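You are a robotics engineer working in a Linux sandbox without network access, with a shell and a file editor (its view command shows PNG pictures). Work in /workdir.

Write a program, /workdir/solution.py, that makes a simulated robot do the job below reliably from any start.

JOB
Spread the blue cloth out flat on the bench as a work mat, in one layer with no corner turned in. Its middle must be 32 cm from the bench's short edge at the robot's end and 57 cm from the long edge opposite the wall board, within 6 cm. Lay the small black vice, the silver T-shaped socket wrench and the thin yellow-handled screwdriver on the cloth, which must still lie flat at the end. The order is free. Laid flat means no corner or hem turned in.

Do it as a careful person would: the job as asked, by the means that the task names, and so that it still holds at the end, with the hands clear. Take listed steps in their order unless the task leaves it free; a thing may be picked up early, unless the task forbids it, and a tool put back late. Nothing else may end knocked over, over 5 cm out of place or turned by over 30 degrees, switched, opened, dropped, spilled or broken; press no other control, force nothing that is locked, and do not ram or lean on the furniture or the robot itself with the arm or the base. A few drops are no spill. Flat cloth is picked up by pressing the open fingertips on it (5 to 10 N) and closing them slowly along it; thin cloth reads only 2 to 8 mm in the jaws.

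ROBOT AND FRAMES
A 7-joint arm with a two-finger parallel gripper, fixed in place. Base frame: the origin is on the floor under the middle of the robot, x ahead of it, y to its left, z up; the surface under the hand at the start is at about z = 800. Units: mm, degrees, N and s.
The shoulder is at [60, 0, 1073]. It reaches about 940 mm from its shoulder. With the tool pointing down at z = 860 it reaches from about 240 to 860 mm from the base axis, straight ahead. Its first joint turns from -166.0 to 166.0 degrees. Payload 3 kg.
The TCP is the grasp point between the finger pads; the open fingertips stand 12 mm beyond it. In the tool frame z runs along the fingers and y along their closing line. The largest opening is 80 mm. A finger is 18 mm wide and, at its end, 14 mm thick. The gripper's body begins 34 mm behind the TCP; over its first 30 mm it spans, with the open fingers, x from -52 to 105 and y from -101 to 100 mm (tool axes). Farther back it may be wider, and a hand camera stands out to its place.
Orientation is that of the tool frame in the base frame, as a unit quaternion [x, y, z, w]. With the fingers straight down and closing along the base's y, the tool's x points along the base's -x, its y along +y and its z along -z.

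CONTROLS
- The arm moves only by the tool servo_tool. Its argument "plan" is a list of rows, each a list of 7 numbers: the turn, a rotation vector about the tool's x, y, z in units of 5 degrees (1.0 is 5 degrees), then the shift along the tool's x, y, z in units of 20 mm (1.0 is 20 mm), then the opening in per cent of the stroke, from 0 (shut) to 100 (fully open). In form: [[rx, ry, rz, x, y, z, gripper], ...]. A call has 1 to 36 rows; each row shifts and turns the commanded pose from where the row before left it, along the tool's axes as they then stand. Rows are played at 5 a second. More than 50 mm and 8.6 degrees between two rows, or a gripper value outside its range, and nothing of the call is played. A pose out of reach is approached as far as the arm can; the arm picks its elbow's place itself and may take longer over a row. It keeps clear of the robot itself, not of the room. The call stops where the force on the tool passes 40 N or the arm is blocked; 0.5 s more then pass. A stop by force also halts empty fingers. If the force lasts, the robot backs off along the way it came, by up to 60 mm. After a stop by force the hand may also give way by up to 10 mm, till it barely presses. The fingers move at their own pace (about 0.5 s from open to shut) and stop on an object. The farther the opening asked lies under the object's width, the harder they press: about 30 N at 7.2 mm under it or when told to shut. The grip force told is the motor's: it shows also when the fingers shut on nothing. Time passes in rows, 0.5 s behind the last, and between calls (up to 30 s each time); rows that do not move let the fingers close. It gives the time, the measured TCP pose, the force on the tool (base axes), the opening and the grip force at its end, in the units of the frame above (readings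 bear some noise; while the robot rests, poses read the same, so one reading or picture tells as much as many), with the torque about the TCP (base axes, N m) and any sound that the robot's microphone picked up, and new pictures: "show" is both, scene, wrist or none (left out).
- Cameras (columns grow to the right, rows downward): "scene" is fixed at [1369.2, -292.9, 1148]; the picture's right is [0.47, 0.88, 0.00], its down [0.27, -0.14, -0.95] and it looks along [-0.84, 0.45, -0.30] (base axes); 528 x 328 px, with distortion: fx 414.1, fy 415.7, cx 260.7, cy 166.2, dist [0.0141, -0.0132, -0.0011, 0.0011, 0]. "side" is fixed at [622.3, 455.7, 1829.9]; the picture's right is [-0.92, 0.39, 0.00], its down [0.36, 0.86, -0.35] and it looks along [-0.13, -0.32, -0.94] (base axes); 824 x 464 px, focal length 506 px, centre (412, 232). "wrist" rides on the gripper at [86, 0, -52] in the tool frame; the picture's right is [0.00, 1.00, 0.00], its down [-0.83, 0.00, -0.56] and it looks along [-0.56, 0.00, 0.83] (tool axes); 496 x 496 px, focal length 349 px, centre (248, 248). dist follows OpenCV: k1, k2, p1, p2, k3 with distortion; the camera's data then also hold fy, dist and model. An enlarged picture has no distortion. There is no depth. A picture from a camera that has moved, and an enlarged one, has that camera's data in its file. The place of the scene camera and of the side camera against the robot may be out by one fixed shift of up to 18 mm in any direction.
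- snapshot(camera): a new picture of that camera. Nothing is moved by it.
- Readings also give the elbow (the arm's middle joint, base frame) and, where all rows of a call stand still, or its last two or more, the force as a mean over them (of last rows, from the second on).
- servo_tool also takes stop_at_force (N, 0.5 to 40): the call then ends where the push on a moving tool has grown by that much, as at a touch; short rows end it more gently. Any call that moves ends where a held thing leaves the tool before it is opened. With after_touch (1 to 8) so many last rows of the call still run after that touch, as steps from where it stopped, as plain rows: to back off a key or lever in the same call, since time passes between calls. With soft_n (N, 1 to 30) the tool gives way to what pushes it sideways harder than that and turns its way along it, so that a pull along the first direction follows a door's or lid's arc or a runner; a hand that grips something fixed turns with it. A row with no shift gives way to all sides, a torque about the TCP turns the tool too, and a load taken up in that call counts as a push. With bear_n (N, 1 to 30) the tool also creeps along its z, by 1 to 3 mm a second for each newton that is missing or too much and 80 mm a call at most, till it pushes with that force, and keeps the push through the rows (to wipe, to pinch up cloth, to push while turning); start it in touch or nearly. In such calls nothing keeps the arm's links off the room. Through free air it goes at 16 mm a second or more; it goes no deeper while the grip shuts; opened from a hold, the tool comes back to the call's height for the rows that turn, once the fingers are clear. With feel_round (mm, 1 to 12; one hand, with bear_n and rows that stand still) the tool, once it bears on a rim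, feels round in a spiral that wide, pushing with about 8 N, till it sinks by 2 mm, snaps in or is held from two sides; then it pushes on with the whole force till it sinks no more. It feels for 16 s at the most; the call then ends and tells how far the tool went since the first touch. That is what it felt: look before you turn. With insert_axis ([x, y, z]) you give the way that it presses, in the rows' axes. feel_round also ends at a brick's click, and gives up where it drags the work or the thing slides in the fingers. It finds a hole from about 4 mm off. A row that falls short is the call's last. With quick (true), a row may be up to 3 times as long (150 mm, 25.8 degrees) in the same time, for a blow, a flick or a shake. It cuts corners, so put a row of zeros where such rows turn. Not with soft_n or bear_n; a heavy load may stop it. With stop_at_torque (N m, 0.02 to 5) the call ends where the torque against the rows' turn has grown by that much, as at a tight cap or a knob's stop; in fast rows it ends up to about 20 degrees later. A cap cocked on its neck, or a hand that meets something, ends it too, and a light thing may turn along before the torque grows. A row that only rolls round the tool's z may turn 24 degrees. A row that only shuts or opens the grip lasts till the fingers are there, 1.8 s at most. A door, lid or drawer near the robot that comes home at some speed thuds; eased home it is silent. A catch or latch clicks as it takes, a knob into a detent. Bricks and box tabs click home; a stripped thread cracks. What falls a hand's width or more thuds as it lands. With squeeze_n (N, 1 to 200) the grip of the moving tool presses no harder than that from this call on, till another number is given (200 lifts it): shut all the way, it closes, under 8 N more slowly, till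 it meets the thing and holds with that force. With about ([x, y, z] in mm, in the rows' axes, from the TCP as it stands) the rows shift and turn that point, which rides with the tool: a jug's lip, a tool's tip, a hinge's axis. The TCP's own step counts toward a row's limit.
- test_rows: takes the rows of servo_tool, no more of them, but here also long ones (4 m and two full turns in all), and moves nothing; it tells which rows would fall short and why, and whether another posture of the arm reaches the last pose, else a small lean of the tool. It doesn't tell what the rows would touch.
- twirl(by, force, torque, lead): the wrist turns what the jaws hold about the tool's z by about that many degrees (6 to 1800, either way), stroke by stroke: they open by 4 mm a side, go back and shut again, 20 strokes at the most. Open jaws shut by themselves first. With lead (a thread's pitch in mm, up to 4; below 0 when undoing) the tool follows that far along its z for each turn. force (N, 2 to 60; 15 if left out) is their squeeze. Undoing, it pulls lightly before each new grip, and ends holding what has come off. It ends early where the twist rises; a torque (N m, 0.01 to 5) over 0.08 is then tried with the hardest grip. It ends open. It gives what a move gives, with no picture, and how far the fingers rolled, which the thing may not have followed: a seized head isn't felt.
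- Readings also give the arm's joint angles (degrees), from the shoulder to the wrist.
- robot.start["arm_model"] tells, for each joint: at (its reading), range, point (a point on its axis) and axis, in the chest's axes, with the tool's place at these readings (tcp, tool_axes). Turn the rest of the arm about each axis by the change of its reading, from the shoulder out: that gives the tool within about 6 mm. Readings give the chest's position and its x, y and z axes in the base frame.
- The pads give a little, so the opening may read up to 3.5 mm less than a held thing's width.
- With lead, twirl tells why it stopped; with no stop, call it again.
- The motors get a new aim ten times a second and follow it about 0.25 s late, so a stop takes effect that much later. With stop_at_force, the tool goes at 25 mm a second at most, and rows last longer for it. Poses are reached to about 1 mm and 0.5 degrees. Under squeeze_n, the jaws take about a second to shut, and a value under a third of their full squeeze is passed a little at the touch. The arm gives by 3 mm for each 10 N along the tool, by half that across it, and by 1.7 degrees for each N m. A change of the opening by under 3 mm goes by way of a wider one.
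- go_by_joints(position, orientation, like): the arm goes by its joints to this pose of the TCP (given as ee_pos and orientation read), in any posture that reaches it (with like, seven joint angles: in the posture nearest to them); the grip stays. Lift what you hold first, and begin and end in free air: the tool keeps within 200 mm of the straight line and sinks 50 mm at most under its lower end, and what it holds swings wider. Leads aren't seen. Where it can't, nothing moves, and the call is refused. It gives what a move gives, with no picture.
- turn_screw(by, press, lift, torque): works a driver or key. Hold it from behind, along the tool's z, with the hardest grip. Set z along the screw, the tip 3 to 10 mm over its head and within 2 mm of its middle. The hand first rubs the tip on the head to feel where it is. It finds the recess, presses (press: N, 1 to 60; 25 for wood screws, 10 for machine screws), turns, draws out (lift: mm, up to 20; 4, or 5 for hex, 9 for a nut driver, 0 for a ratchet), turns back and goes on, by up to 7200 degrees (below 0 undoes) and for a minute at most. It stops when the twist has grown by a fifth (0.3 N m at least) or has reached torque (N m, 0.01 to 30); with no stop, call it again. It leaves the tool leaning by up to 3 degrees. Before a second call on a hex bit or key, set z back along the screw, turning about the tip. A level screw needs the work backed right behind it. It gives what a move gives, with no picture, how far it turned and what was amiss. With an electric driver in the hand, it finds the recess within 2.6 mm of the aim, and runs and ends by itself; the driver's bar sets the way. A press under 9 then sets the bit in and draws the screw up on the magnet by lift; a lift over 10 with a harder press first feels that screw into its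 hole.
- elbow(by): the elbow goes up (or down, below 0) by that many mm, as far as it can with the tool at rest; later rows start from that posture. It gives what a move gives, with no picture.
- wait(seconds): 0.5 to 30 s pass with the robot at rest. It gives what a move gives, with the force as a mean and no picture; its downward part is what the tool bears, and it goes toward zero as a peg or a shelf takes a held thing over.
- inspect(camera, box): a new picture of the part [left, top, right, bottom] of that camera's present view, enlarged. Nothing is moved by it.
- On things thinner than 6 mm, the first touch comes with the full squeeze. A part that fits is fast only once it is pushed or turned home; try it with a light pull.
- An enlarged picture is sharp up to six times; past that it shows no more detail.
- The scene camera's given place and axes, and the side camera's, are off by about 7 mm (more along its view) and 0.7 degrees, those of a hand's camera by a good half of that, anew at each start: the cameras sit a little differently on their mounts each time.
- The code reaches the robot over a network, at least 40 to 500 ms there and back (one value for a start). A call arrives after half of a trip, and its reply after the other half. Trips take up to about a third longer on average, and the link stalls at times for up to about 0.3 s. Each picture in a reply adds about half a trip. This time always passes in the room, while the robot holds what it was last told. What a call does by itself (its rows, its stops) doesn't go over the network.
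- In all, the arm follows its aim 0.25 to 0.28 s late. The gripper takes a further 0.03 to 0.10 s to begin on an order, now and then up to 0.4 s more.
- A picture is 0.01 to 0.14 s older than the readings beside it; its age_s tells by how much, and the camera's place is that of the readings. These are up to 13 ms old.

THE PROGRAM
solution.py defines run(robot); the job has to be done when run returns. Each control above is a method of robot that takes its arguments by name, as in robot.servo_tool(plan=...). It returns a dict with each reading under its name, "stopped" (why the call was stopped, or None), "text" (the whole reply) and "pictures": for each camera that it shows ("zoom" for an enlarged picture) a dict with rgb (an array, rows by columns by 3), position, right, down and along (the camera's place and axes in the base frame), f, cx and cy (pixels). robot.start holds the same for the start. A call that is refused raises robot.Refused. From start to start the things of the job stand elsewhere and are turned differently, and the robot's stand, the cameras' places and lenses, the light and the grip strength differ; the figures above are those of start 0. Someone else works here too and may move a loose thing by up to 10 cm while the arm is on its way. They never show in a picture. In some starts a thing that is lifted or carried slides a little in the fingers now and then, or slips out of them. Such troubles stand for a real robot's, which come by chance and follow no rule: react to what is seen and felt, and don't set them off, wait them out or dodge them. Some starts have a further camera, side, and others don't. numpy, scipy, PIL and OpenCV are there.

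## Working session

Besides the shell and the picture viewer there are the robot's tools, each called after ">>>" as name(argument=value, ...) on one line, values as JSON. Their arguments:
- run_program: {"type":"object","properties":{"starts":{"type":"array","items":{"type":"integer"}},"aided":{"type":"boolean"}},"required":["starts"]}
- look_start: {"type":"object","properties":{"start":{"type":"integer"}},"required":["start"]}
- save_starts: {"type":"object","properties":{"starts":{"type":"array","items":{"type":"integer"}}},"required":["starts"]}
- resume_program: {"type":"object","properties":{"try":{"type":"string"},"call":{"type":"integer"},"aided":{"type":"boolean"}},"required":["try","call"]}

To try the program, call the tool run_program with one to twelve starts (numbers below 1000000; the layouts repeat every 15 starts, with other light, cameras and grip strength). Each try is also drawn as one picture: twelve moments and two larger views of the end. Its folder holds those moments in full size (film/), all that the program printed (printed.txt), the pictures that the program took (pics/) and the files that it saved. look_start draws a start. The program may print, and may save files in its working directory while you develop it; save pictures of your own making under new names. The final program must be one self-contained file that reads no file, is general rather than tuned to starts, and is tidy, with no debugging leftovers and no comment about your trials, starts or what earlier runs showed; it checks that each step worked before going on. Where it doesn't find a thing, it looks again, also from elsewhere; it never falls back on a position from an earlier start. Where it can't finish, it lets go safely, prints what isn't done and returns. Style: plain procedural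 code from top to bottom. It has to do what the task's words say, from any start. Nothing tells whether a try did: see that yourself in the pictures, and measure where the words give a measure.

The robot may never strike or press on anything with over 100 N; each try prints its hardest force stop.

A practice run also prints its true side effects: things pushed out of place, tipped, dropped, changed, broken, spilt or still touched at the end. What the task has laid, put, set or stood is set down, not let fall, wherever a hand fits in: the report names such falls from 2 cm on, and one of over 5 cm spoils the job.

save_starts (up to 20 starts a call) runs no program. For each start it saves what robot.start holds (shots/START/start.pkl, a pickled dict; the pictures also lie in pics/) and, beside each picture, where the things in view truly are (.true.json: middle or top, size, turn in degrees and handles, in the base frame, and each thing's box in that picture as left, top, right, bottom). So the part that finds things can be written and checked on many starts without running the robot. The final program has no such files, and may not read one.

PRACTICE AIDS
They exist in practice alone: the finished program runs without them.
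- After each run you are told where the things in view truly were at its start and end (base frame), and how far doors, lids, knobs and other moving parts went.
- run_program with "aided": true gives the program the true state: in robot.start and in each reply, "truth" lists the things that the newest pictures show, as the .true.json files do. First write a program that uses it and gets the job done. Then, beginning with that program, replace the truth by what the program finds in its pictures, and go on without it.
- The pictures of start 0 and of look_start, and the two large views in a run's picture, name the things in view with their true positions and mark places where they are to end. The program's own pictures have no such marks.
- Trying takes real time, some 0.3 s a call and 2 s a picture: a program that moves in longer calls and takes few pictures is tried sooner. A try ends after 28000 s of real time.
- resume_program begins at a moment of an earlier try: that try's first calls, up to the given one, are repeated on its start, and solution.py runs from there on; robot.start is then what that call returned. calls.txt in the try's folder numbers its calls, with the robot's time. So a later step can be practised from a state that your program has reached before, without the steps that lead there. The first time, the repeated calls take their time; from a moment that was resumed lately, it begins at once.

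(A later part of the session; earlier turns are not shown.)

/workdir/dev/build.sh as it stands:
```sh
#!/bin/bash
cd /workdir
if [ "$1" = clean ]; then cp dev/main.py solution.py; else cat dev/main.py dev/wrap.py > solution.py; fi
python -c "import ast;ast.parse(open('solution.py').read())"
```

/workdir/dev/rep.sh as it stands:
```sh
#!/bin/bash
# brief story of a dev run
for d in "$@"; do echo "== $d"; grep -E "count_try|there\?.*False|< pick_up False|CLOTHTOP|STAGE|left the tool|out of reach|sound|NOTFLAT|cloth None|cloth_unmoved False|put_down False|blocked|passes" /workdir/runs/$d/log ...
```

```bash
cd /workdir; sed -n 470,1000p dev/main.py
```

```text
    yaw = wrap(bearing(frame[:2, 1]) - 90, bearing(hand(job) - SHOULDER) - job.reply["joint angles"][6])
    return np.array([yaw, np.degrees(np.arcsin(-frame[:2, 2] @ unit(yaw)))])


def go(job, position, yaw=None, pitch=None, opening=None, step=45.0, rest=0, show="none", **options):
    """Move step mm a row, then rest for some rows. Tells whether the hand got there without a stop."""
    job.yaw = job.yaw if yaw is None else yaw
    job.pitch = job.pitch if pitch is None else pitch
    job.opening = job.opening if opening is None else opening
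    poses = path(np.r_[hand(job), hand_angles(job)], np.r_[position, job.yaw, job.pitch], step)
    frame, rows = Rotation.from_quat(job.reply["orientation"]).as_matrix(), []
    for before, pose in zip(poses, poses[1:]):
        then = attitude(*pose[3:])
        spin = Rotation.from_matrix(frame.T @ then).as_rotvec(degrees=True)
        rows.append(np.r_[spin / 5, frame.T @ (pose - before)[:3] / 20, job.opening / 0.8].tolist())
        frame = then
    rows += [[0.0] * 6 + [job.opening / 0.8]] * rest
    for first in range(0, len(rows), 36):
        last = first + 36 >= len(rows)
        job.reply = job.robot.servo_tool(plan=rows[first:first + 36], show=show if last else "none", **options)
        if job.reply["stopped"] or distance(hand(job), poses[min(first + 36, len(poses) - 1), :3]) > 25:
            break
    if distance(hand_angles(job), (job.yaw, job.pitch)) > 3:
        job.yaw, job.pitch = hand_angles(job)
    return not job.reply["stopped"] and distance(hand(job), position) < 12


def set_jaws(job, opening, squeeze=FULL_SQUEEZE):
    job.opening = opening
    job.reply = job.robot.servo_tool(plan=[[0.0] * 6 + [opening / 0.8]] * 2, squeeze_n=squeeze, show="none")


def rise(job, height=75.0):
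    """Straight up, till the fingers are clear of everything that lies on the bench."""
    if hand(job)[2] < BENCH_Z + height - 5:
        go(job, above(hand(job), BENCH_Z + height), step=25)


def feel_down(job, xy, z, show="none"):
    """Go down gently till something is touched near height z. Gives the height over z at which it ended."""
    for _ in range(3):
        before = hand(job)[2]
        go(job, above(xy, z - 8), step=1.5, stop_at_force=2.5, show=show)
        if hand(job)[2] < z + 3 or before - hand(job)[2] < 1.5:
            break
    return hand(job)[2] - z


def tip_drop(pitch):
    """How far the lowest corner of the fingertips lies under the TCP."""
    return unit(abs(pitch)) @ (12, 9)


def picture(job):
    if "wrist" not in (job.reply.get("pictures") or {}):
        job.reply = dict(job.reply, pictures=job.robot.snapshot(camera="wrist")["pictures"])
    pic = job.reply["pictures"]["wrist"]
    return remounted(dict(pic, clear=clear_of_fingers(pic, job.reply["gripper_width"])), job.mount)


def view(job, xy, height, yaw=None, most_pitch=34):
    """A picture centred on xy from that height, as nearly from above as the arm can take it."""
    rise(job)
    radial = bearing(xy - SHOULDER[:2])
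    yaws = [job.yaw if yaw is None else yaw, radial, radial + 180]
    pitches = [pitch for pitch in (34, 25, 15) if pitch <= most_pitch]
    for inward, wanted, pitch in itertools.product((0, 100, -100, 200, -200), yaws, pitches):
        frame, aim = attitude(wanted, pitch), xy - inward * unit(radial)
        sight = frame @ CAMERA_ALONG
        position = above(aim, BENCH_Z) + sight * height / sight[2] - frame @ CAMERA
        if reachable(position, usable_yaw(wanted, position), pitch, least_bend=25):
            go(job, position, usable_yaw(wanted, position), pitch, opening=80, rest=2, show="wrist")
            break
    return picture(job)


# ---------------------------------------------------------------- looking round

def take_in(job, pic, sought):
    """Bring what is known of the cloth and the tools up to date with a picture."""
    job.cloth = see_cloth(pic) or job.cloth
    for name in TOOLS:
        job.tools[name] = see_tool(name, pic, job.tools[name], afresh=name == sought)


def survey(job):
    """Find the bench's two edges and from them the cloth's place; note what else lies about."""
    start = hand(job)[:2]
    heading, pics, edge = bearing(start), [], None
    for swing, radius, height in ((8, 470, 400), (-8, 570, 500), (-30, 500, 450), (30, 500, 450)):
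        pics.append(view(job, radius * unit(heading + swing), height, heading + swing, 25))
        edge = near_edge([edge_points(pic) for pic in pics], heading + np.arange(-70, 70, 0.5),
                         lambda angle: start @ unit(angle) + 150)
        if edge:
            break
    if not edge:
        raise CannotFinish("the bench's short edge was not found")

    # Along that edge from left to right, then back from the far side; further views only if the corner is missed.
    angle, offset = edge
    stops = [(200, 400, 10), (230, 0, 0), (200, -420, -10), (330, -360, -10), (400, -140, 165),
             (170, -560, -25), (260, -620, -15), (150, -300, 0)]
    for count, (inward, left, twist) in enumerate(stops, 1):
        pics.append(view(job, turned((offset + inward, left), angle), 470, angle + twist, 25 if twist < 90 else 34))
        if count < 5:
            continue
        if count == 5:
            job.mount = fit_mount(pics)
            pics = [remounted(pic, job.mount) for pic in pics]
        edges = [edge_points(pic) for pic in pics]
        edge = near_edge(edges, angle + np.arange(-4, 4.1, 0.25), lambda _: offset + 30)
        corner = free_corner(edges, *edge) if edge else None
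        if corner is not None:
            break
    else:
        raise CannotFinish("the bench's long edge was not found")

    job.corner, job.bench_yaw = corner, edge[0]
    job.goal = corner + turned((FROM_SHORT_EDGE, FROM_LONG_EDGE), job.bench_yaw)
    job.cloth = next(filter(None, map(see_cloth, reversed(pics))), None)
    for name in TOOLS:
        job.tools[name] = max(filter(None, (see_tool(name, pic) for pic in pics[-4:])), key=quality, default=None)
    job.clutter = clutter_map(job, pics, 14)


def look_for(job, name, yaw=None):
    """Look at a thing from above. If it isn't where it was, look from higher up, then all over the bench."""
    last = job.cloth if name == "cloth" else job.tools[name] or job.lost_at.get(name)
    views = []
    if last:
        views = [(last["xy"], 370 if name == "cloth" else 300, yaw), (last["xy"], 430, job.bench_yaw + 90)]
    for height, twist in ((430, 0), (330, 165)):
        views += [(job.goal + turned(spot, job.bench_yaw), height, job.bench_yaw + twist)
                  for spot in ((0, 0), (120, -200), (-130, -300), (-150, 150), (-130, 430), (130, 150))]
    for count, (xy, height, wanted) in enumerate(views):
        if name == "cloth":
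            job.cloth = None
        elif count:
            job.tools[name] = None
        known = job.tools.get(name)
        take_in(job, view(job, xy, height, wanted), name)
        found = job.cloth if name == "cloth" else job.tools[name]
        if found and found is not known:
            if distance(found["xy"], xy) < 60:
                return found
            take_in(job, view(job, found["xy"], 370 if name == "cloth" else 300), name)
            found = job.cloth if name == "cloth" else job.tools[name]
            if found:
                return found
    raise CannotFinish(f"the {name} was not found")


# ---------------------------------------------------------------- choosing places

def cells(job, points):
    return (np.asarray(points) - job.goal + MAP_HALF) / MAP_RES


def map_of(job, polygons):
    """A map of the bench round the cloth's place that is true within the polygons."""
    mask = np.zeros((int(2 * MAP_HALF / MAP_RES) + 1,) * 2, np.uint8)
    for polygon in polygons:
        cv2.fillPoly(mask, [np.int32(np.rint(cells(job, polygon)))], 1)
    return mask > 0


def room_map(taken):
    """Distance to the nearest place that is taken; within such places it goes on below 0."""
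    if not taken.any():
        return np.full(taken.shape, MAP_HALF)
    return MAP_RES * (ndimage.distance_transform_edt(~taken) - ndimage.distance_transform_edt(taken))


def least_room(job, room, points):
    at = cells(job, points)
    return ndimage.map_coordinates(room, [at[..., 1], at[..., 0]], order=1).min(-1)


def clutter_map(job, pics, margin):
    """Where the pictures show nothing at all, or edges that are over margin away from the job's own things."""
    seen, marked = 0, 0
    for pic in pics:
        top = top_view(pic, BENCH_Z + 2, MAP_RES, job.goal, MAP_HALF)
        seen = seen + top.valid
        marked = marked + ndimage.maximum_filter(abs(gradients(top)).max(2) > 0.07, 3)
    own = shapes(job.tools) + ([job.cloth["outline"]] if job.cloth else [])
    return (2 * marked >= seen) & (room_map(map_of(job, own)) > margin)


def swept_by_cloth(job, target):
    return hull(np.r_[job.cloth["outline"], square(target, job.bench_yaw)])


def in_the_way(job, target):
    swept = swept_by_cloth(job, target)
    return [name for name, pose in job.tools.items()
            if pose and depth_in(swept, rim_of(name, pose)[::3]).max() > -12]


def choose_target(job):
    """The place for the cloth: near to the one asked for, and lying on or against as little as possible."""
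    def cost(target):
        covered = (job.clutter & map_of(job, [square(target, job.bench_yaw)])).sum() * MAP_RES ** 2
        return distance(target, job.goal) + 50 * len(in_the_way(job, target)) + covered / 70

    offsets = [o for o in itertools.product(range(-30, 31, 5), repeat=2) if np.hypot(*o) <= MOST_OFFSET]
    return min((job.goal + turned(offset, job.bench_yaw) for offset in offsets), key=cost)


def choose_parking(job, name, target):
    """A free spot of the bench near the tool, off the cloth's way, with room for the fingers."""
    tool, now = TOOLS[name], job.tools[name]
    bench = job.corner + turned([(15, 15), (2000, 15), (2000, 2000), (15, 2000)], job.bench_yaw)
    taken = map_of(job, shapes(job.tools, name) + [swept_by_cloth(job, target)])
    room = room_map(job.clutter | ~map_of(job, [bench]) | taken)
    needed = np.r_[PROBES[name].rim[::3, :2], finger_prints(tool["openings"][0]) + (tool["grips"][0][0], 0)]
    spots = job.goal + np.array(list(itertools.product(range(-500, 501, 20), repeat=2)))
    spots = spots[abs(np.linalg.norm(spots - SHOULDER[:2], axis=1) - 540) < 160]
    options = []
    for twist in (0, 90, 180, 270):
        yaw = job.bench_yaw + twist
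        free = least_room(job, room, spots[:, None] + placed(needed, dict(now, xy=0, yaw=yaw)))
        cost = np.linalg.norm(spots - now["xy"], axis=1) + abs(wrap(yaw - now["yaw"])) / 3 - 25 * np.minimum(free, 28)
        options.append((cost.min(), dict(now, xy=spots[cost.argmin()], yaw=yaw)))
    return min(options, key=lambda option: option[0])[1]


def nominal_slot(job, name):
    x, y, twist = TOOLS[name]["slot"]
    yaw = wrap(job.cloth["yaw"], job.bench_yaw, 90)
    side = job.tools[name]["side"] if job.tools[name] else 1
    return dict(xy=job.cloth["xy"] + turned((x, y), yaw), yaw=yaw + twist, side=side)


def choose_slot(job, name):
    """The roomiest pose near the tool's slot, given what lies on the cloth and what is still to come."""
    tool, slot = TOOLS[name], nominal_slot(job, name)
    coming = {other: nominal_slot(job, other) for other in TOOLS if not on_cloth(job, other)}
    taken = map_of(job, shapes(job.tools, name) + shapes(coming, name))
    room, finger_room = room_map(taken | ~map_of(job, [job.cloth["outline"]])), room_map(taken)
    grip, width, _ = tool["grips"][0]
    prints = finger_prints(width + RELEASE) + (grip, 0)
    spots = slot["xy"] + np.array(list(itertools.product(range(-24, 25, 2), repeat=2)))
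    options = []
    for twist in range(-12, 13, 3):
        pose = dict(slot, xy=0, yaw=slot["yaw"] + twist)
        free = np.minimum(least_room(job, room, spots[:, None] + rim_of(name, pose)),
                          least_room(job, finger_room, spots[:, None] + placed(prints, pose)) + 5)
        cost = 0.15 * (np.linalg.norm(spots - slot["xy"], axis=1) + abs(twist)) - free
        options.append((cost.min(), dict(pose, xy=spots[cost.argmin()], free=free[cost.argmin()])))
    return min(options, key=lambda option: option[0])[1]


def on_cloth(job, name):
    """Whether the tool lies wholly on the cloth and across no other tool."""
    pose = job.tools[name]
    if not pose or not job.cloth:
        return False
    rim = rim_of(name, pose)[::2]
    return (depth_in(job.cloth["outline"], rim).min() > 1
            and all(depth_in(part, rim).max() < 1.5 for part in shapes(job.tools, name)))


def earlier_grasps(job, name):
    """The grasps that were tried on the tool where it lies now."""
    return [grasp for xy, grasp in job.tried if distance(xy, job.tools[name]["xy"]) < 15]


def choose_grasp(job, name, goal, clutter):
    """Where and how to hold the tool so that the fingers have room and the arm reaches both ends of the carry.

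    At the limit of the wrist's roll, thin tools are taken askew: the jaws turn them as they shut.
    Clutter may be mere marks on the bench, so it counts for little until a grasp has failed.
    """
    tool, pose, earlier = TOOLS[name], job.tools[name], earlier_grasps(job, name)
    room, clutter_room = room_map(map_of(job, shapes(job.tools, name))), room_map(clutter) + EDGE_BLUR
    bench_room = np.minimum(clutter_room, room_map(map_of(job, [job.cloth["outline"]])))
    options = []
    for (grip, width, reluctance), flip, skew in itertools.product(tool["grips"], (0, 180), tool["skews"]):
        start, end = (at["xy"] + grip * unit(at["yaw"]) for at in (pose, goal))
        yaws = usable_yaw(pose["yaw"] + flip + skew, start), usable_yaw(goal["yaw"] + flip, end)
        tilt = tool["tilt"] if flip else -tool["tilt"]
        pitch = next((pitch for pitch in PITCHES if reachable(above(start, BENCH_Z + 13), yaws[0], pitch)
                      and reachable(above(end, BENCH_Z + 17), yaws[1], pitch + tilt)
                      and pitch + tilt >= min(PITCHES)), None)
        nearby = clutter_room if support_z(job, start) > BENCH_Z else bench_room
        for opening in () if pitch is None else tool["openings"][:1 if skew else None]:
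            prints, end_prints = start + turned(finger_prints(opening), yaws[0]), finger_prints(width + RELEASE)
            cost = (reluctance + 1.5 * (tool["openings"][0] - opening) + abs(pitch) + 3 * abs(skew)
                    + (abs(yaws[0] - job.yaw) + abs(yaws[1] - yaws[0])) / 30
                    - 40 * np.clip(least_room(job, room, prints), -3, 2)
                    - (30 if earlier else 4) * np.clip(least_room(job, nearby, prints), -3, 2)
                    - 4 * np.clip(least_room(job, room, end + turned(end_prints, yaws[1])), -3, 2)
                    + sum(12 * (other.width == width) + 10 * (other.grip == grip) for other in earlier))
            options.append(SimpleNamespace(cost=cost, start=start, end=end, yaws=yaws, flip=flip, grip=grip,
                                           pitches=(pitch, pitch + tilt), width=width, opening=opening,
                                           squeeze=tool["squeeze"]))
    return min(options, key=lambda option: option.cost, default=None)


# ---------------------------------------------------------------- handling

def support_z(job, xy):
    return BENCH_Z + (CLOTH_THICK if job.cloth and depth_in(job.cloth["outline"], [xy])[0] > -5 else 0)


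def holds(job, grasp):
    """Whether the jaws hold the tool, and nothing along with it."""
    slack = 1.8 + 0.04 * grasp.width
    return max(0.6, grasp.width - slack) < job.reply["gripper_width"] < grasp.width + slack


def pick_up(job, name, grasp):
    """Close the fingers on the tool just over what it lies on, if it is still there, and lift it."""
    support = support_z(job, grasp.start)
    touch_z = support + tip_drop(grasp.pitches[0])
    job.tried.append((job.tools[name]["xy"], grasp))
    if not (go(job, above(grasp.start, touch_z + 70), grasp.yaws[0], grasp.pitches[0], grasp.opening)
            and go(job, above(grasp.start, touch_z + 27))):
        return False
    landed = feel_down(job, grasp.start, touch_z)
    go(job, above(grasp.start, hand(job)[2] + (2.0 if support + landed > BENCH_Z + 2.5 else 1.0)), show="wrist")
    if landed > TOOLS[name]["headroom"] or not still_there(name, picture(job), job.tools[name]):
        return False
    set_jaws(job, 0)
    if not holds(job, grasp):
        set_jaws(job, grasp.opening)
        return False
    job.held, job.held_over = grasp, hand(job)[2] - support
    lifted = above(grasp.start, hand(job)[2] + CARRY_LIFT)
    return go(job, lifted, step=13) and go(job, lifted, pitch=grasp.pitches[1]) and holds(job, grasp)


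def put_down(job, xy, insist=True):
    """Lower what is held till it rests and let go. Unless insisting, keep it if it lands on something high."""
    rest_z = support_z(job, xy) + job.held_over
    if holds(job, job.held) and job.held.squeeze < FULL_SQUEEZE:
        set_jaws(job, 0, job.held.squeeze)
    elif holds(job, job.held) and hand(job)[2] > rest_z + 24:
        go(job, above(xy, rest_z + 22), step=13)
    if holds(job, job.held) and feel_down(job, xy, rest_z) > 14 and not insist and holds(job, job.held):
        return False
    set_jaws(job, min(80, job.reply["gripper_width"] + RELEASE))
    job.held = None
    return True


def carry(job, name, choose_goal):
    """One try at moving a tool. The next look shows how it went."""
    grasp = choose_grasp(job, name, choose_goal(), job.clutter) if job.tools[name] else None
    pose = look_for(job, name, grasp and grasp.yaws[0])
    grasp = choose_grasp(job, name, choose_goal(), clutter_map(job, [picture(job)], 7))
    if not grasp:
        raise CannotFinish(f"the {name} is out of reach")
    if pick_up(job, name, grasp):
        height = hand(job)[2]
        if go(job, above(grasp.end, height), grasp.yaws[1], step=30) and not put_down(job, grasp.end, insist=False):
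            go(job, above(grasp.end, height), step=13)
            go(job, above(grasp.start, height), grasp.yaws[0], step=30)
        yaw = job.yaw - grasp.flip
        job.tools[name] = pose = dict(pose, xy=hand(job)[:2] - grasp.grip * unit(yaw), yaw=yaw)
    if job.held:
        put_down(job, hand(job)[:2])
    job.lost_at[name] = pose
    rise(job)


def cloth_unmoved(job):
    """Whether the blue in the newest picture still fills the cloth's outline and no more."""
    top = top_view(picture(job), BENCH_Z + CLOTH_THICK, 4.0, hand(job)[:2], 120)
    depth = depth_in(job.cloth["outline"], top.xy[top.valid])
    blue = colour_field(top, "blue")[top.valid] > 0.5
    return (blue != (depth > 0))[abs(depth) > 7].mean() < 0.04


def slide_cloth(job, target):
    """Draw the cloth along the bench under two fingertips by its leading hem, which keeps it spread."""
    cloth = job.cloth
    way = bearing(target - cloth["xy"])
    lead, twist = wrap(cloth["yaw"], way, 90), wrap(job.bench_yaw - cloth["yaw"], 0, 90)
    hold = turned((CLOTH_SIDE / 2 - 29, 0.7 * (way - lead)), lead)
    start, end = cloth["xy"] + hold, target + turned(hold, twist)
    touch_z = BENCH_Z + CLOTH_THICK + tip_drop(0)
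    options = [(yaw, pitch) for pitch in (0, 10, 20) for yaw in
               sorted((usable_yaw(lead + flip, start) for flip in (0, 180)), key=lambda yaw: abs(yaw - job.yaw))
               if reachable(above(start, touch_z), yaw, pitch) and reachable(above(end, touch_z), yaw + twist, pitch)]
    if not options:
        raise CannotFinish("the cloth is out of reach")
    yaw, pitch = options[0]
    if (go(job, above(start, touch_z + 80), yaw, pitch, 80, show="wrist") and cloth_unmoved(job)
            and go(job, above(start, touch_z + 24)) and abs(feel_down(job, start, touch_z, show="wrist")) < 6
            and cloth_unmoved(job)):
        go(job, above(end, hand(job)[2]), yaw + twist, step=15, bear_n=4)
        job.cloth = dict(cloth, xy=cloth["xy"] + hand(job)[:2] - start)
    rise(job)


# ---------------------------------------------------------------- the job

def count_try(job, step):
    job.tries[step] = job.tries.get(step, 0) + 1
    if job.tries[step] > TRIES:
        raise CannotFinish(f"could not {step}")


def spread_cloth(job):
    """Clear the way, then slide the cloth to its place."""
    while True:
        for name in TOOLS:
            if not job.tools[name]:
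                look_for(job, name)
        if not job.cloth:
            look_for(job, "cloth")
        target = choose_target(job)
        if not in_the_way(job, target):
            look_for(job, "cloth", job.bench_yaw + 90)
            if distance(job.cloth["xy"], target) < 12 and lies_flat(job.cloth, job.tools):
                return
        if in_the_way(job, target):
            name = in_the_way(job, target)[0]
            count_try(job, f"move the {name} out of the cloth's way")
            carry(job, name, lambda: choose_parking(job, name, target))
            look_for(job, name)
        else:
            count_try(job, "lay the cloth flat in its place")
            slide_cloth(job, target)


def next_tool(job):
    """A tool that isn't on the cloth yet, the one last handled first, or else the one that takes up its room."""
    def off_slot(name):
        return np.linalg.norm(rim_of(name, job.tools[name]) - rim_of(name, nominal_slot(job, name)), axis=1).mean()

    name = next(name for name in [job.last_handled, *TOOLS] if name and not on_cloth(job, name))
    astray = [other for other in TOOLS if on_cloth(job, other) and off_slot(other) > 15]
    return max(astray, key=off_slot) if astray and choose_slot(job, name)["free"] < 7 else name


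def cloth_in_place(job):
    return job.cloth and distance(job.cloth["xy"], job.goal) < PLACE_TOLERANCE


def still_to_do(job):
    missing = [f"the {name} is not on the cloth" for name in TOOLS if not on_cloth(job, name)]
    if not cloth_in_place(job):
        missing.append("the cloth is not in its place")
    if job.cloth and not lies_flat(job.cloth, job.tools):
        missing.append("the cloth does not lie flat")
    return missing


def work(job):
    job.yaw, job.pitch = hand_angles(job)
    survey(job)
    while still_to_do(job):
        if not (cloth_in_place(job) and lies_flat(job.cloth, job.tools)):
            spread_cloth(job)
            continue
        name = job.last_handled = next_tool(job)
        count_try(job, f"lay the {name} on the cloth")
        carry(job, name, lambda: choose_slot(job, name))
        look_for(job, "cloth", job.bench_yaw)


def run(robot):
    job = SimpleNamespace(robot=robot, reply=robot.start, yaw=0.0, pitch=0.0, opening=80.0,
                          mount=np.zeros(6), goal=None, cloth=None, tools=dict.fromkeys(TOOLS), lost_at={},
                          held=None, last_handled=None, tried=[], tries={})
    try:
        work(job)
        print("Done: the cloth lies flat, %.0f mm from its place, with the three tools on it."
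              % distance(job.cloth["xy"], job.goal))
    except (CannotFinish, robot.Refused) as reason:
        if job.held:
            put_down(job, hand(job)[:2])
        rise(job, 150)
        print(f"Not finished: {reason}; " + ", ".join(still_to_do(job)) + ".")
```

```bash
cd /workdir; dev/rep.sh 014_start0 014_start1 014_start2 014_start3 014_start4 014_start5 014_start6 014_start7 014_start8 014_start9 014_start13 014_start14; cat dev/wrap.py; cat dev/last.py
```

```text
== 014_start0
 54.0 > count_try lay the cloth flat in its place
 71.4 > count_try lay the vice on the cloth
 103.2 > count_try lay the wrench on the cloth
 132.3 > count_try lay the screwdriver on the cloth
 149.5 < pick_up False
 156.3 > count_try lay the screwdriver on the cloth
== 014_start1
 59.2 > count_try lay the cloth flat in its place
 79.8 > count_try lay the vice on the cloth
 115.0 > count_try lay the wrench on the cloth
 149.7 > count_try lay the screwdriver on the cloth
== 014_start2
 21.8 > count_try move the vice out of the cloth's way
 87.1 > count_try lay the cloth flat in its place
 107.1 > count_try lay the vice on the cloth
 120.9 < pick_up False
 125.7 > count_try lay the vice on the cloth
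 162.6 > count_try lay the wrench on the cloth
 181.0 . servo_tool 1 [599.0, 411.0, 850.9] F [-0.6, -0.8, -0.3] w 0.0 J [40, 38, -4, 97, 3, 45, -15] stopped in row 1: the held thing left the tool; the commanded pose i
 181.0 < pick_up False
 185.6 > count_try lay the wrench on the cloth
 215.4 > count_try lay the screwdriver on the cloth
== 014_start3
 22.3 > count_try move the vice out of the cloth's way
 86.2 > count_try lay the cloth flat in its place
 104.3 > count_try lay the vice on the cloth
 121.7 . servo_tool 3 [597.0, 301.2, 849.6] F [0.2, 0.9, 0.0] w 0.0 J [35, 29, -6, 113, 5, 38, -109] stopped in row 3: the held thing left the tool; the commanded pose is
 121.7 < pick_up False
 127.5 > count_try lay the vice on the cloth
 161.3 > count_try lay the wrench on the cloth
 203.7 > count_try lay the screwdriver on the cloth
== 014_start4
 24.3 > count_try move the vice out of the cloth's way
 93.5 > count_try lay the cloth flat in its place
 112.9 > count_try lay the vice on the cloth
 147.2 > count_try lay the wrench on the cloth
 192.8 > count_try lay the screwdriver on the cloth
== 014_start5
 20.2 > count_try move the vice out of the cloth's way
 86.0 > count_try lay the cloth flat in its place
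 104.2 > count_try lay the vice on the cloth
 135.8 > count_try lay the wrench on the cloth
 170.5 > count_try lay the screwdriver on the cloth
== 014_start6
 22.7 > count_try move the vice out of the cloth's way
 74.1 . servo_tool 8 [514.5, 375.9, 850.5] F [1.6, -1.3, 0.5] w 0.0 J [24, 27, 15, 119, -12, 36, -70] stopped in row 7: the held thing left the tool; the commanded pose i
 78.3 > count_try move the vice out of the cloth's way
 115.0 > count_try lay the cloth flat in its place
 133.6 > count_try lay the vice on the cloth
 164.5 > count_try lay the wrench on the cloth
 202.2 > count_try lay the screwdriver on the cloth
== 014_start7
 24.4 > count_try move the vice out of the cloth's way
 95.3 > count_try lay the cloth flat in its place
 114.5 > count_try lay the vice on the cloth
 148.3 > count_try lay the wrench on the cloth
 187.2 > count_try lay the screwdriver on the cloth
== 014_start8
 23.4 > count_try move the vice out of the cloth's way
 88.4 > count_try lay the cloth flat in its place
 107.0 > count_try lay the vice on the cloth
 138.7 > count_try lay the wrench on the cloth
 178.1 > count_try lay the screwdriver on the cloth
== 014_start9
 24.8 > count_try move the vice out of the cloth's way
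 70.2 there? vice {xy=(416.5,393.6) yaw=172.2 side=1 seen=0.67 outline=0.08 paint=1.00 weakest=0.02} False
 70.2 < pick_up False
 78.7 > count_try move the vice out of the cloth's way
 120.9 > count_try lay the cloth flat in its place
 141.8 > count_try lay the vice on the cloth
 179.0 > count_try lay the wrench on the cloth
 214.0 > count_try lay the screwdriver on the cloth
== 014_start13
 54.8 > count_try lay the cloth flat in its place
 72.1 > count_try lay the vice on the cloth
 102.3 > count_try lay the wrench on the cloth
 127.2 > count_try lay the wrench on the cloth
 157.3 > count_try lay the screwdriver on the cloth
== 014_start14
 22.8 > count_try move the vice out of the cloth's way
 89.9 > count_try lay the cloth flat in its place
 108.9 > count_try lay the vice on the cloth
 122.9 < pick_up False
 128.1 > count_try lay the vice on the cloth
 164.8 > count_try lay the wrench on the cloth
 184.3 . servo_tool 1 [634.9, 377.3, 850.6] F [0.4, -0.1, 0.3] w 0.2 J [34, 40, -1, 94, 1, 46, -18] stopped in row 1: the held thing left the tool; the commanded pose is 
 184.3 < pick_up False
 189.2 > count_try lay the wrench on the cloth
 221.3 > count_try lay the screwdriver on the cloth


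# ================================================================ DEV WRAPPER
import pickle as _pickle, time as _time, functools as _ft
_N = {'vice': 'stump vice', 'wrench': 'combination wrench', 'screwdriver': 'tuning screwdriver', 'cloth': 'microfibre cloth'}
_D = dict(all={}, data=[], r=None, depth=0, job=None, log=open('log.txt', 'w'))
def _p(*a):
    print('%6.1f' % _D['r']['time_s'], '  ' * _D['depth'], *a, file=_D['log'], flush=True)
def _tp(name):
    t = _D['all'].get(_N[name])
    if not t: return None
    xy = np.array(t['centre'][:2]); y = t.get('yaw', 0)
    if name == 'vice': return xy, y + 90
    if name == 'wrench': return xy + turned((0, 6.5), y), y
    return xy, y
class _Robot:
    def __init__(s, robot): s.r = robot; s.Refused = robot.Refused; s.start = robot.start; s.note(robot.start, 'start', {})
    def note(s, r, name, kw):
        _D['r'] = r if 'time_s' in r else _D['r']
        if 'ee_pos' in r:
            _p('.', name, len(kw.get('plan', [])), {k: v for k, v in kw.items() if k not in ('plan', 'show')} or '', r['ee_pos'], 'F', r['wrist_force'], 'w', r['gripper_width'], 'J', [round(j) for j in r['joint angles']], (r.get('stopped') or '')[:70], [l for l in r['text'].split('\n') if 'sound' in l or 'heard' in l or 'short' in l] or '')
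        for t in r.get('truth') or []:
            o = _D['all'].get(t['name'])
            if o and 'centre' in t and 'moves' not in t and (distance(o['centre'], t['centre']) > 4 or abs(wrap(o.get('yaw', 0) - t.get('yaw', 0))) > 4):
                _p('   CHANGED', t['name'], o['centre'], o.get('yaw'), '->', t['centre'], t.get('yaw'), t.get('tilt'))
            if o and t['name'] == _N['cloth'] and abs(o['top_z'] - t['top_z']) > 1.5: _p('   CLOTHTOP', o['top_z'], '->', t['top_z'])
            _D['all'][t['name']] = t
        if 'wrist' in (r.get('pictures') or {}):
            _D['data'].append(dict(tag=name, pic=r['pictures']['wrist'], truth=dict(_D['all']), width=_D['r']['gripper_width'], time=_D['r']['time_s']))
            _p('   pic', len(_D['data']) - 1)
    def __getattr__(s, name):
        def call(**kw):
            r = getattr(s.r, name)(**kw); s.note(r, name, kw); return r
        return call
def _short(v):
    if isinstance(v, SimpleNamespace): return '' if hasattr(v, 'robot') else _short(vars(v))
    if isinstance(v, dict): return '' if 'rgb' in v else '{' + ' '.join(f'{k}={_short(x)}' for k, x in v.items() if k != 'outline' or np.isscalar(x)) + '}'
    if isinstance(v, np.ndarray) and v.size > 20: return ''
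    if isinstance(v, (np.ndarray, tuple, list)): return '(' + ','.join(_short(x) for x in v) + ')'
    if isinstance(v, (float, np.floating)): return '%.2f' % v if abs(v) < 3 else '%.1f' % v
    return '' if callable(v) else str(v)
def _trace(f, after=None):
    @_ft.wraps(f)
    def g(*a, **k):
        if a and hasattr(a[0], 'robot'): _D['job'] = a[0]
        _p('>', f.__name__, *[_short(x) for x in a]); _D['depth'] += 1
        try: out = f(*a, **k)
        finally: _D['depth'] -= 1
        if out is not None and _short(out): _p('<', f.__name__, _short(out))
        if after: after(*a)
        return out
    return g
def _state(job, *a):
    for name, pose in [('cloth', job.cloth), *job.tools.items()]:
        t = _tp(name)
        _p('   =', name, _short(pose), ('ERR %.0f/%.0f' % (distance(pose['xy'], t[0]), 0 if name == 'cloth' else abs(wrap(pose['yaw'] - t[1])))) if pose and t else '',
           ('flat' if lies_flat(pose, job.tools) else 'NOTFLAT', (-depth_in(pose["outline"], square(pose["xy"], pose["yaw"]))).round()) if pose and name == 'cloth' else '')
def _surveyed(job):
    _p('goal', job.goal, job.bench_yaw, 'mount', job.mount.round(1), _D['all'].get('bench left side')); _state(job)
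    cv2.imwrite('clutter.png', np.uint8(job.clutter[::-1]) * 255)
for _f in 'look_for choose_target choose_parking choose_slot choose_grasp pick_up put_down carry cloth_unmoved slide_cloth feel_down next_tool count_try'.split():
    globals()[_f] = _trace(globals()[_f])
take_in = _trace(take_in, _state); survey = _trace(survey, _surveyed)
_still = still_there
def still_there(name, pic, pose):
    out = _still(name, pic, pose)
    _p('there?', name, _short(fit_tool(name, pic, pose)), out)
    return out
_run = run
def run(robot):
    try: _run(_Robot(robot))
    finally:
        _pickle.dump(_D['data'], open('views.pkl', 'wb'))
        print('tries', _D['job'].tries, 't', _D['r']['time_s'])
import pickle,sys,cv2,numpy as np
sys.path.insert(0,'/workdir/dev')
from mont import sheet
ims=[]
for a in sys.argv[1:]:
    r,_,k=a.partition(':')
    d=pickle.load(open(f'/workdir/runs/{r}/views.pkl','rb'))[int(k or -1)]
    im=d['pic']['rgb'][118:378,118:378,::-1].copy(); im=cv2.resize(im,(390,390),interpolation=cv2.INTER_CUBIC); cv2.putText(im,a,(5,20),0,0.6,(0,255,0),2); ims.append(im)
cv2.imwrite('/workdir/dev/o.png',sheet(ims,4))
```

```bash
cd /workdir; python dev/last.py 014_start0 014_start1 014_start2 014_start3 014_start4 014_start5 014_start6 014_start7 014_start8 014_start9 014_start13 014_start14; sed 's/  */ /g' runs/014_start0/log.txt | awk '$1>132 && $1<160' | cut -c1-220
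```

```text
 132.3 . servo_tool 7 [658.2, 63.1, 1078.8] F [0.5, -0.8, -0.6] w 80.0 J [4, 36, 2, 64, 2, 114, 6] 
 132.3 pic 17
 132.3 > take_in cloth
 132.3 = cloth {xy=(615.7,63.5) yaw=0.48 share=1.00} ERR 1/0 ('flat', array([7., 5., 1., 5.]))
 132.3 = vice {xy=(648.3,112.7) yaw=86.4 side=1 seen=1.00 outline=0.71 paint=0.96 weakest=0.64} ERR 2/1 
 132.3 = wrench {xy=(617.9,15.6) yaw=0.50 side=1 seen=1.00 outline=0.86 paint=0.99 weakest=0.72} ERR 1/1 
 132.3 = screwdriver {xy=(818.6,-167.9) yaw=354.4 side=1 seen=1.00 outline=0.89 paint=0.99 weakest=0.86} ERR 2/1 
 132.3 < look_for {xy=(615.7,63.5) yaw=0.48 share=1.00}
 132.3 > next_tool 
 132.3 < next_tool screwdriver
 132.3 > count_try lay the screwdriver on the cloth
 132.3 > carry screwdriver 
 132.3 > choose_slot screwdriver
 132.3 < choose_slot {xy=(606.7,55.5) yaw=-11.5 side=1 free=16.5}
 132.3 > choose_grasp screwdriver {xy=(606.7,55.5) yaw=-11.5 side=1 free=16.5} 
 132.3 < choose_grasp {cost=-95.6 start=(783.8,-164.5) end=(572.4,62.5) yaws=(-5.6,-11.5) flip=0 grip=-35 pitches=(0,-9) width=6.2 opening=28 squeeze=1}
 132.3 > look_for screwdriver -5.6
 138.7 . servo_tool 23 [810.9, -164.2, 1017.2] F [-0.6, 0.0, 1.1] w 80.0 J [-34, 34, 26, 91, -23, 35, -167] 
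 138.7 pic 18
 138.7 > take_in screwdriver
 138.7 = cloth {xy=(615.7,63.5) yaw=0.48 share=1.00} ERR 1/0 ('flat', array([7., 5., 1., 5.]))
 138.7 = vice {xy=(648.3,112.7) yaw=86.4 side=1 seen=1.00 outline=0.71 paint=0.96 weakest=0.64} ERR 2/1 
 138.7 = wrench {xy=(617.9,15.6) yaw=0.50 side=1 seen=1.00 outline=0.86 paint=0.99 weakest=0.72} ERR 1/1 
 138.7 = screwdriver {xy=(820.0,-168.3) yaw=354.4 side=1 seen=1.00 outline=0.88 paint=1.00 weakest=0.87} ERR 1/1 
 138.7 < look_for {xy=(820.0,-168.3) yaw=354.4 side=1 seen=1.00 outline=0.88 paint=1.00 weakest=0.87}
 138.7 > choose_slot screwdriver
 138.7 < choose_slot {xy=(606.7,55.5) yaw=-11.5 side=1 free=16.5}
 138.7 > choose_grasp screwdriver {xy=(606.7,55.5) yaw=-11.5 side=1 free=16.5} 
 138.7 < choose_grasp {cost=-95.6 start=(785.2,-164.9) end=(572.4,62.5) yaws=(174.4,168.5) flip=180 grip=-35 pitches=(0,9) width=6.2 opening=28 squeeze=1}
 138.7 > pick_up screwdriver {cost=-95.6 start=(785.2,-164.9) end=(572.4,62.5) yaws=(174.4,168.5) flip=180 grip=-35 pitches=(0,9) width=6.2 opening=28 squeeze=1}
 142.5 . servo_tool 4 [785.5, -164.5, 881.7] F [0.1, -0.3, 0.3] w 28.4 J [-30, 50, 25, 75, -22, 60, -177] 
 143.4 . servo_tool 1 [785.1, -165.0, 839.0] F [-0.8, -0.2, -1.3] w 28.4 J [-29, 54, 24, 74, -23, 56, -176] 
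 143.4 CHANGED tuning screwdriver [820.0, -169.0, 803.0] -5.0 -> [768.0, -181.0, 803.0] -6.0 23
 143.4 > feel_down (785.2,-164.9) 812.0
 147.6 . servo_tool 24 {'stop_at_force': 2.5} [785.2, -164.9, 816.6] F [0.1, -0.2, 0.6] w 28.4 J [-29, 56, 23, 74, -24, 54, -176] stopped in row 18: the force on the tool changed by as much as was ask 
 148.7 . servo_tool 9 {'stop_at_force': 2.5} [785.2, -165.0, 816.6] F [-0.1, 0.5, 0.5] w 28.4 J [-29, 56, 23, 74, -24, 54, -176] stopped in row 3: the force on the tool changed by as much as was aske 
 148.7 < feel_down 4.6
 149.5 . servo_tool 1 [784.9, -165.2, 818.7] F [-0.1, 0.7, 0.3] w 28.4 J [-29, 56, 23, 74, -23, 54, -176] 
 149.5 pic 19
 149.5 < pick_up False
 150.7 . servo_tool 3 [785.1, -164.5, 874.9] F [0.1, 1.1, -0.4] w 28.4 J [-30, 51, 24, 75, -22, 59, -177] 
 150.7 > look_for cloth -0.08
 156.3 . servo_tool 25 [657.4, 63.2, 1078.3] F [-0.1, 0.0, -0.8] w 80.0 J [4, 35, 1, 64, 3, 114, 6] 
 156.3 pic 20
 156.3 > take_in cloth
 156.3 = cloth {xy=(615.6,63.8) yaw=0.45 share=1.00} ERR 2/0 ('flat', array([7., 6., 1., 5.]))
 156.3 = vice {xy=(648.3,113.1) yaw=86.4 side=1 seen=1.00 outline=0.71 paint=0.96 weakest=0.65} ERR 2/1 
 156.3 = wrench {xy=(617.9,15.6) yaw=0.50 side=1 seen=1.00 outline=0.87 paint=0.99 weakest=0.74} ERR 1/1 
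 156.3 = screwdriver {xy=(820.0,-168.3) yaw=354.4 side=1 seen=1.00 outline=0.88 paint=1.00 weakest=0.87} ERR 54/0 
 156.3 < look_for {xy=(615.6,63.8) yaw=0.45 share=1.00}
 156.3 > next_tool 
 156.3 < next_tool screwdriver
 156.3 > count_try lay the screwdriver on the cloth
 156.3 > carry screwdriver 
 156.3 > choose_slot screwdriver
 156.3 < choose_slot {xy=(606.7,55.7) yaw=-11.6 side=1 free=16.2}
 156.3 > choose_grasp screwdriver {xy=(606.7,55.7) yaw=-11.6 side=1 free=16.2} 
 156.3 < choose_grasp {cost=-132.6 start=(798.1,-166.1) end=(585.1,60.1) yaws=(-5.6,-11.6) flip=0 grip=-22 pitches=(0,-9) width=6.2 opening=28 squeeze=1}
 156.3 > look_for screwdriver -5.6
```

View /workdir/dev/o.png

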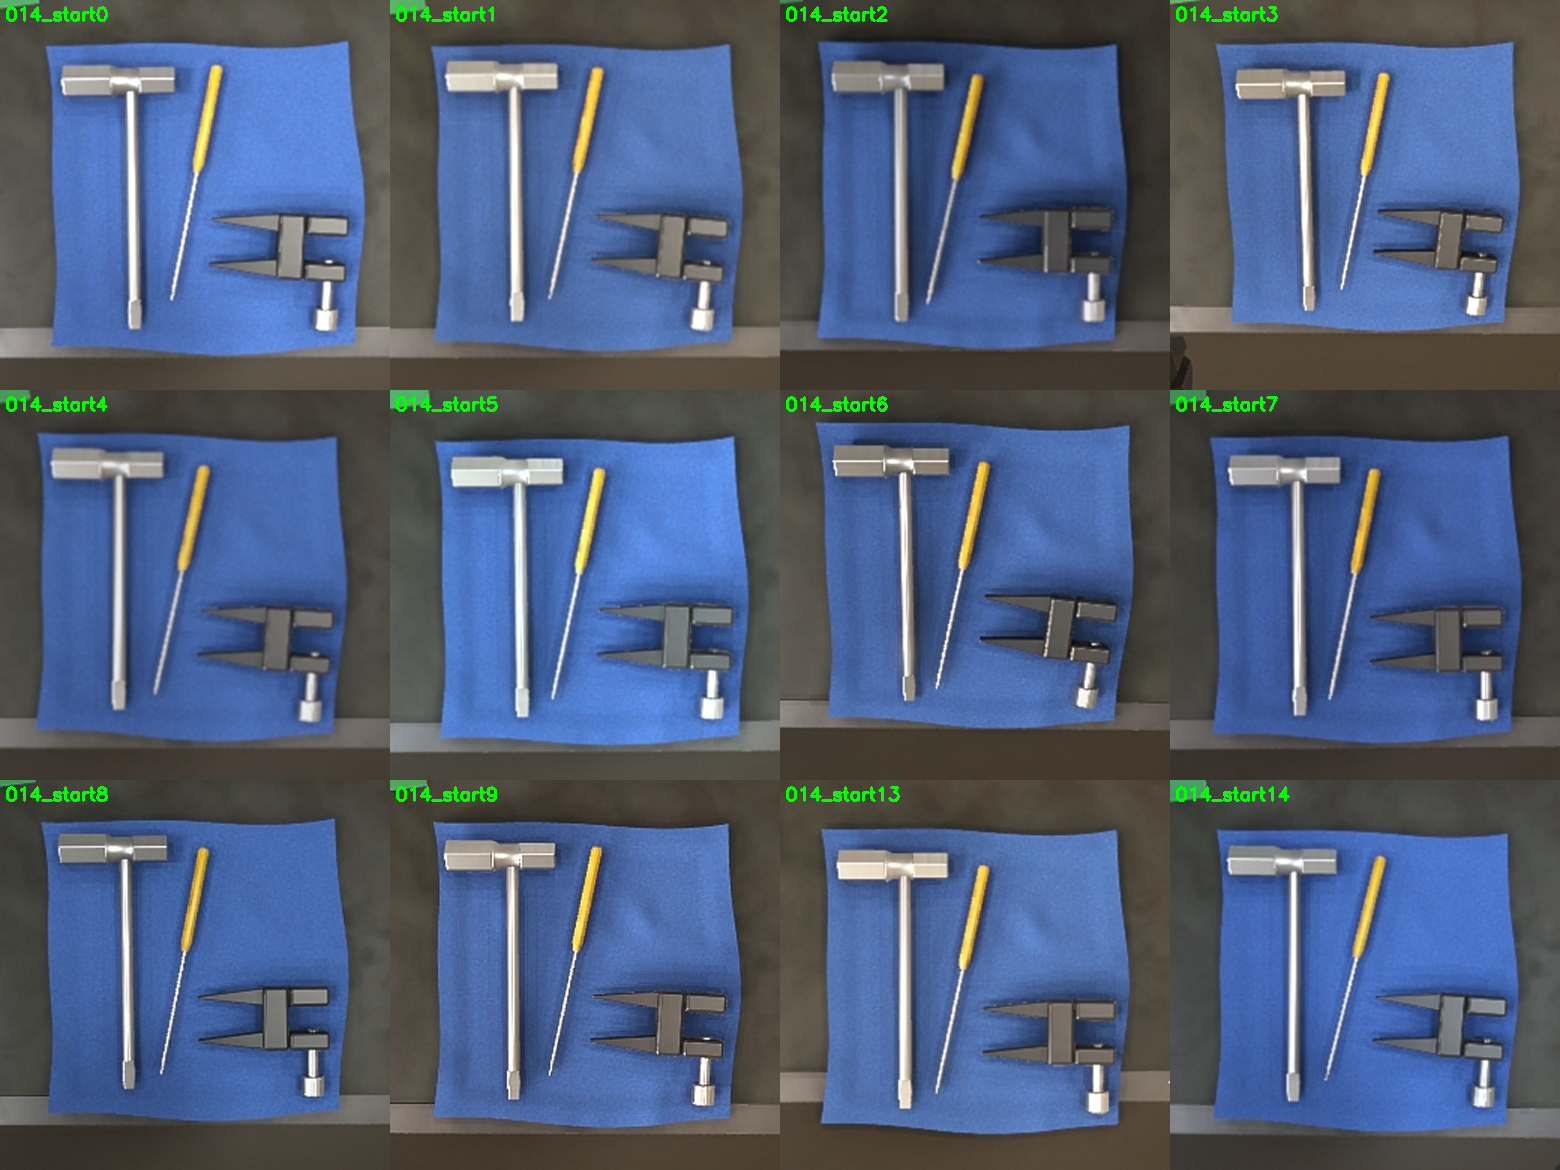

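```bash
cd /workdir; ls runs/014_start0 runs/014_start0/film; cat runs/014_start0/printed.txt; grep -m1 goal runs/014_start0/log.txt
```

```text
runs/014_start0:
calls.txt
clutter.png
film
film.png
log.txt
pics
printed.txt
solution.py
views.pkl

runs/014_start0/film:
00_0s.png
01_13s.png
02_54s.png
03_68s.png
04_81s.png
05_93s.png
06_107s.png
07_123s.png
08_139s.png
09_156s.png
10_175s.png
11_193s.png
Done: the cloth lies flat, 26 mm from its place, with the three tools on it.
tries {'lay the cloth flat in its place': 1, 'lay the vice on the cloth': 1, 'lay the wrench on the cloth': 1, 'lay the screwdriver on the cloth': 2} t 193.2
  19.9  goal [639.70993816  53.10767977] -0.0799255371093821 mount [-5.7 -2.2 10.7 -0.1 -0.3 -0.1] {'name': 'bench left side', 'top': [640.0, 50.0, 800.0], 'size': [540.0, 580.0], 'yaw': 0.0}
```

View /workdir/runs/014_start0/film.png

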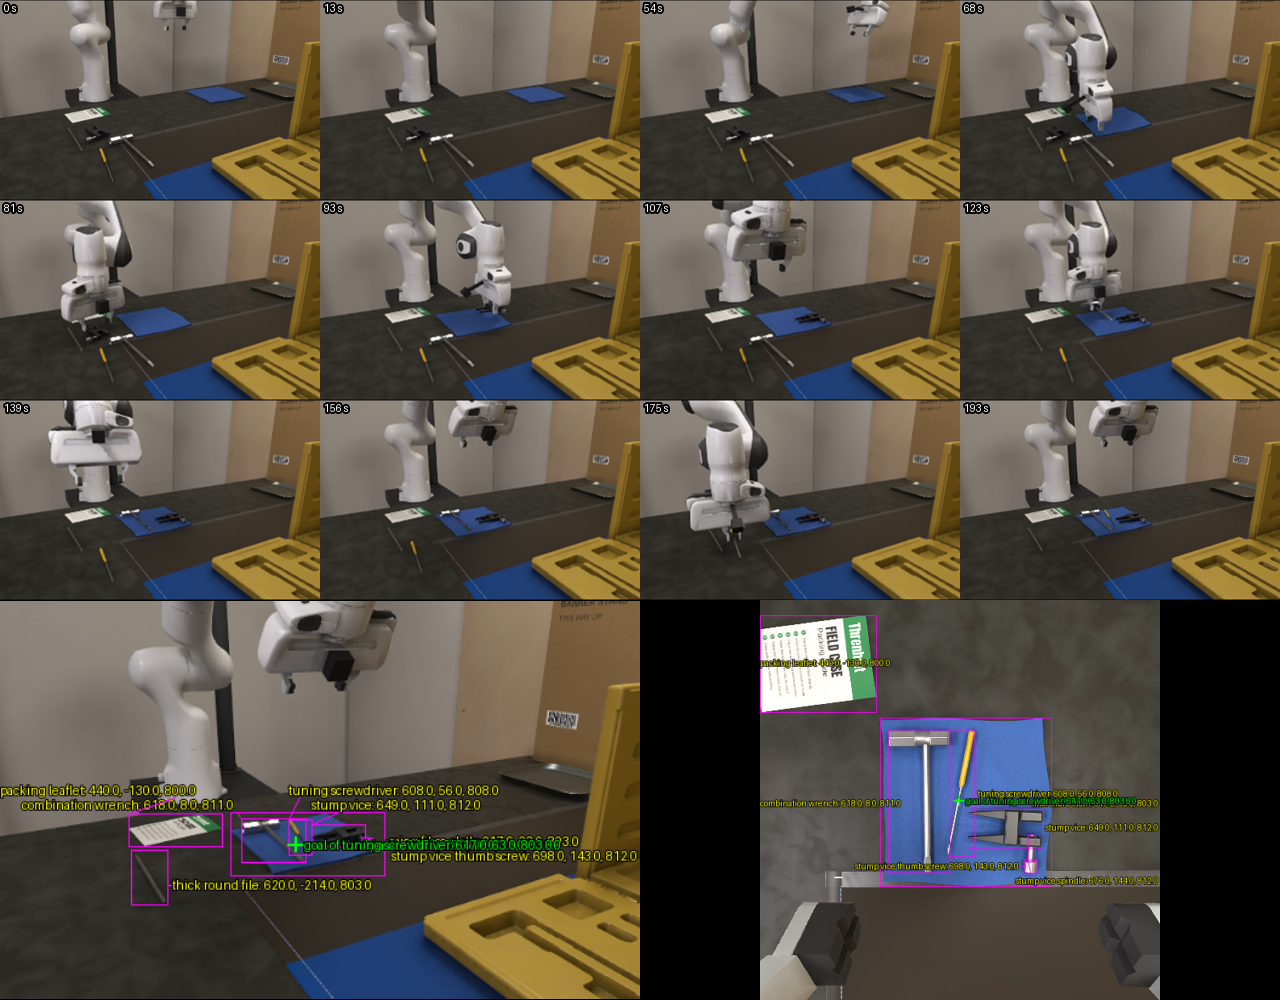

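```bash
cd /workdir; dev/build.sh clean; cmp dev/main.py solution.py; awk 'length>120{print FILENAME": "FNR": "length}' solution.py; python -m pyflakes solution.py 2>&1 | head; grep -nE "open\(|truth|pickle|imwrite|print\(" solution.py; python - <<'E'
import ast,re
src=open('/workdir/solution.py').read()
t=ast.parse(src)
names=[n.name for n in t.body if isinstance(n,(ast.FunctionDef,ast.ClassDef))]
for n in t.body:
    if isinstance(n,ast.Assign):
        names+= [x.id for tg in n.targets for x in ast.walk(tg) if isinstance(x,ast.Name)]
print([n for n in names if len(re.findall(r'\b'+n+r'\b',src))<2])
for f in ast.walk(t):
    if isinstance(f,ast.FunctionDef):
        st={x.id for x in ast.walk(f) if isinstance(x,ast.Name) and isinstance(x.ctx,ast.Store)}|{a.arg for a in f.args.args}
        ld={x.id for x in ast.walk(f) if isinstance(x,ast.Name) and isinstance(x.ctx,ast.Load)}
        if st-ld-{'_'}: print(f.name, st-ld)
E
```

```text
python3.13: No module named pyflakes
940:        print("Done: the cloth lies flat, %.0f mm from its place, with the three tools on it."
946:        print(f"Not finished: {reason}; " + ", ".join(still_to_do(job)) + ".")
['run']
```

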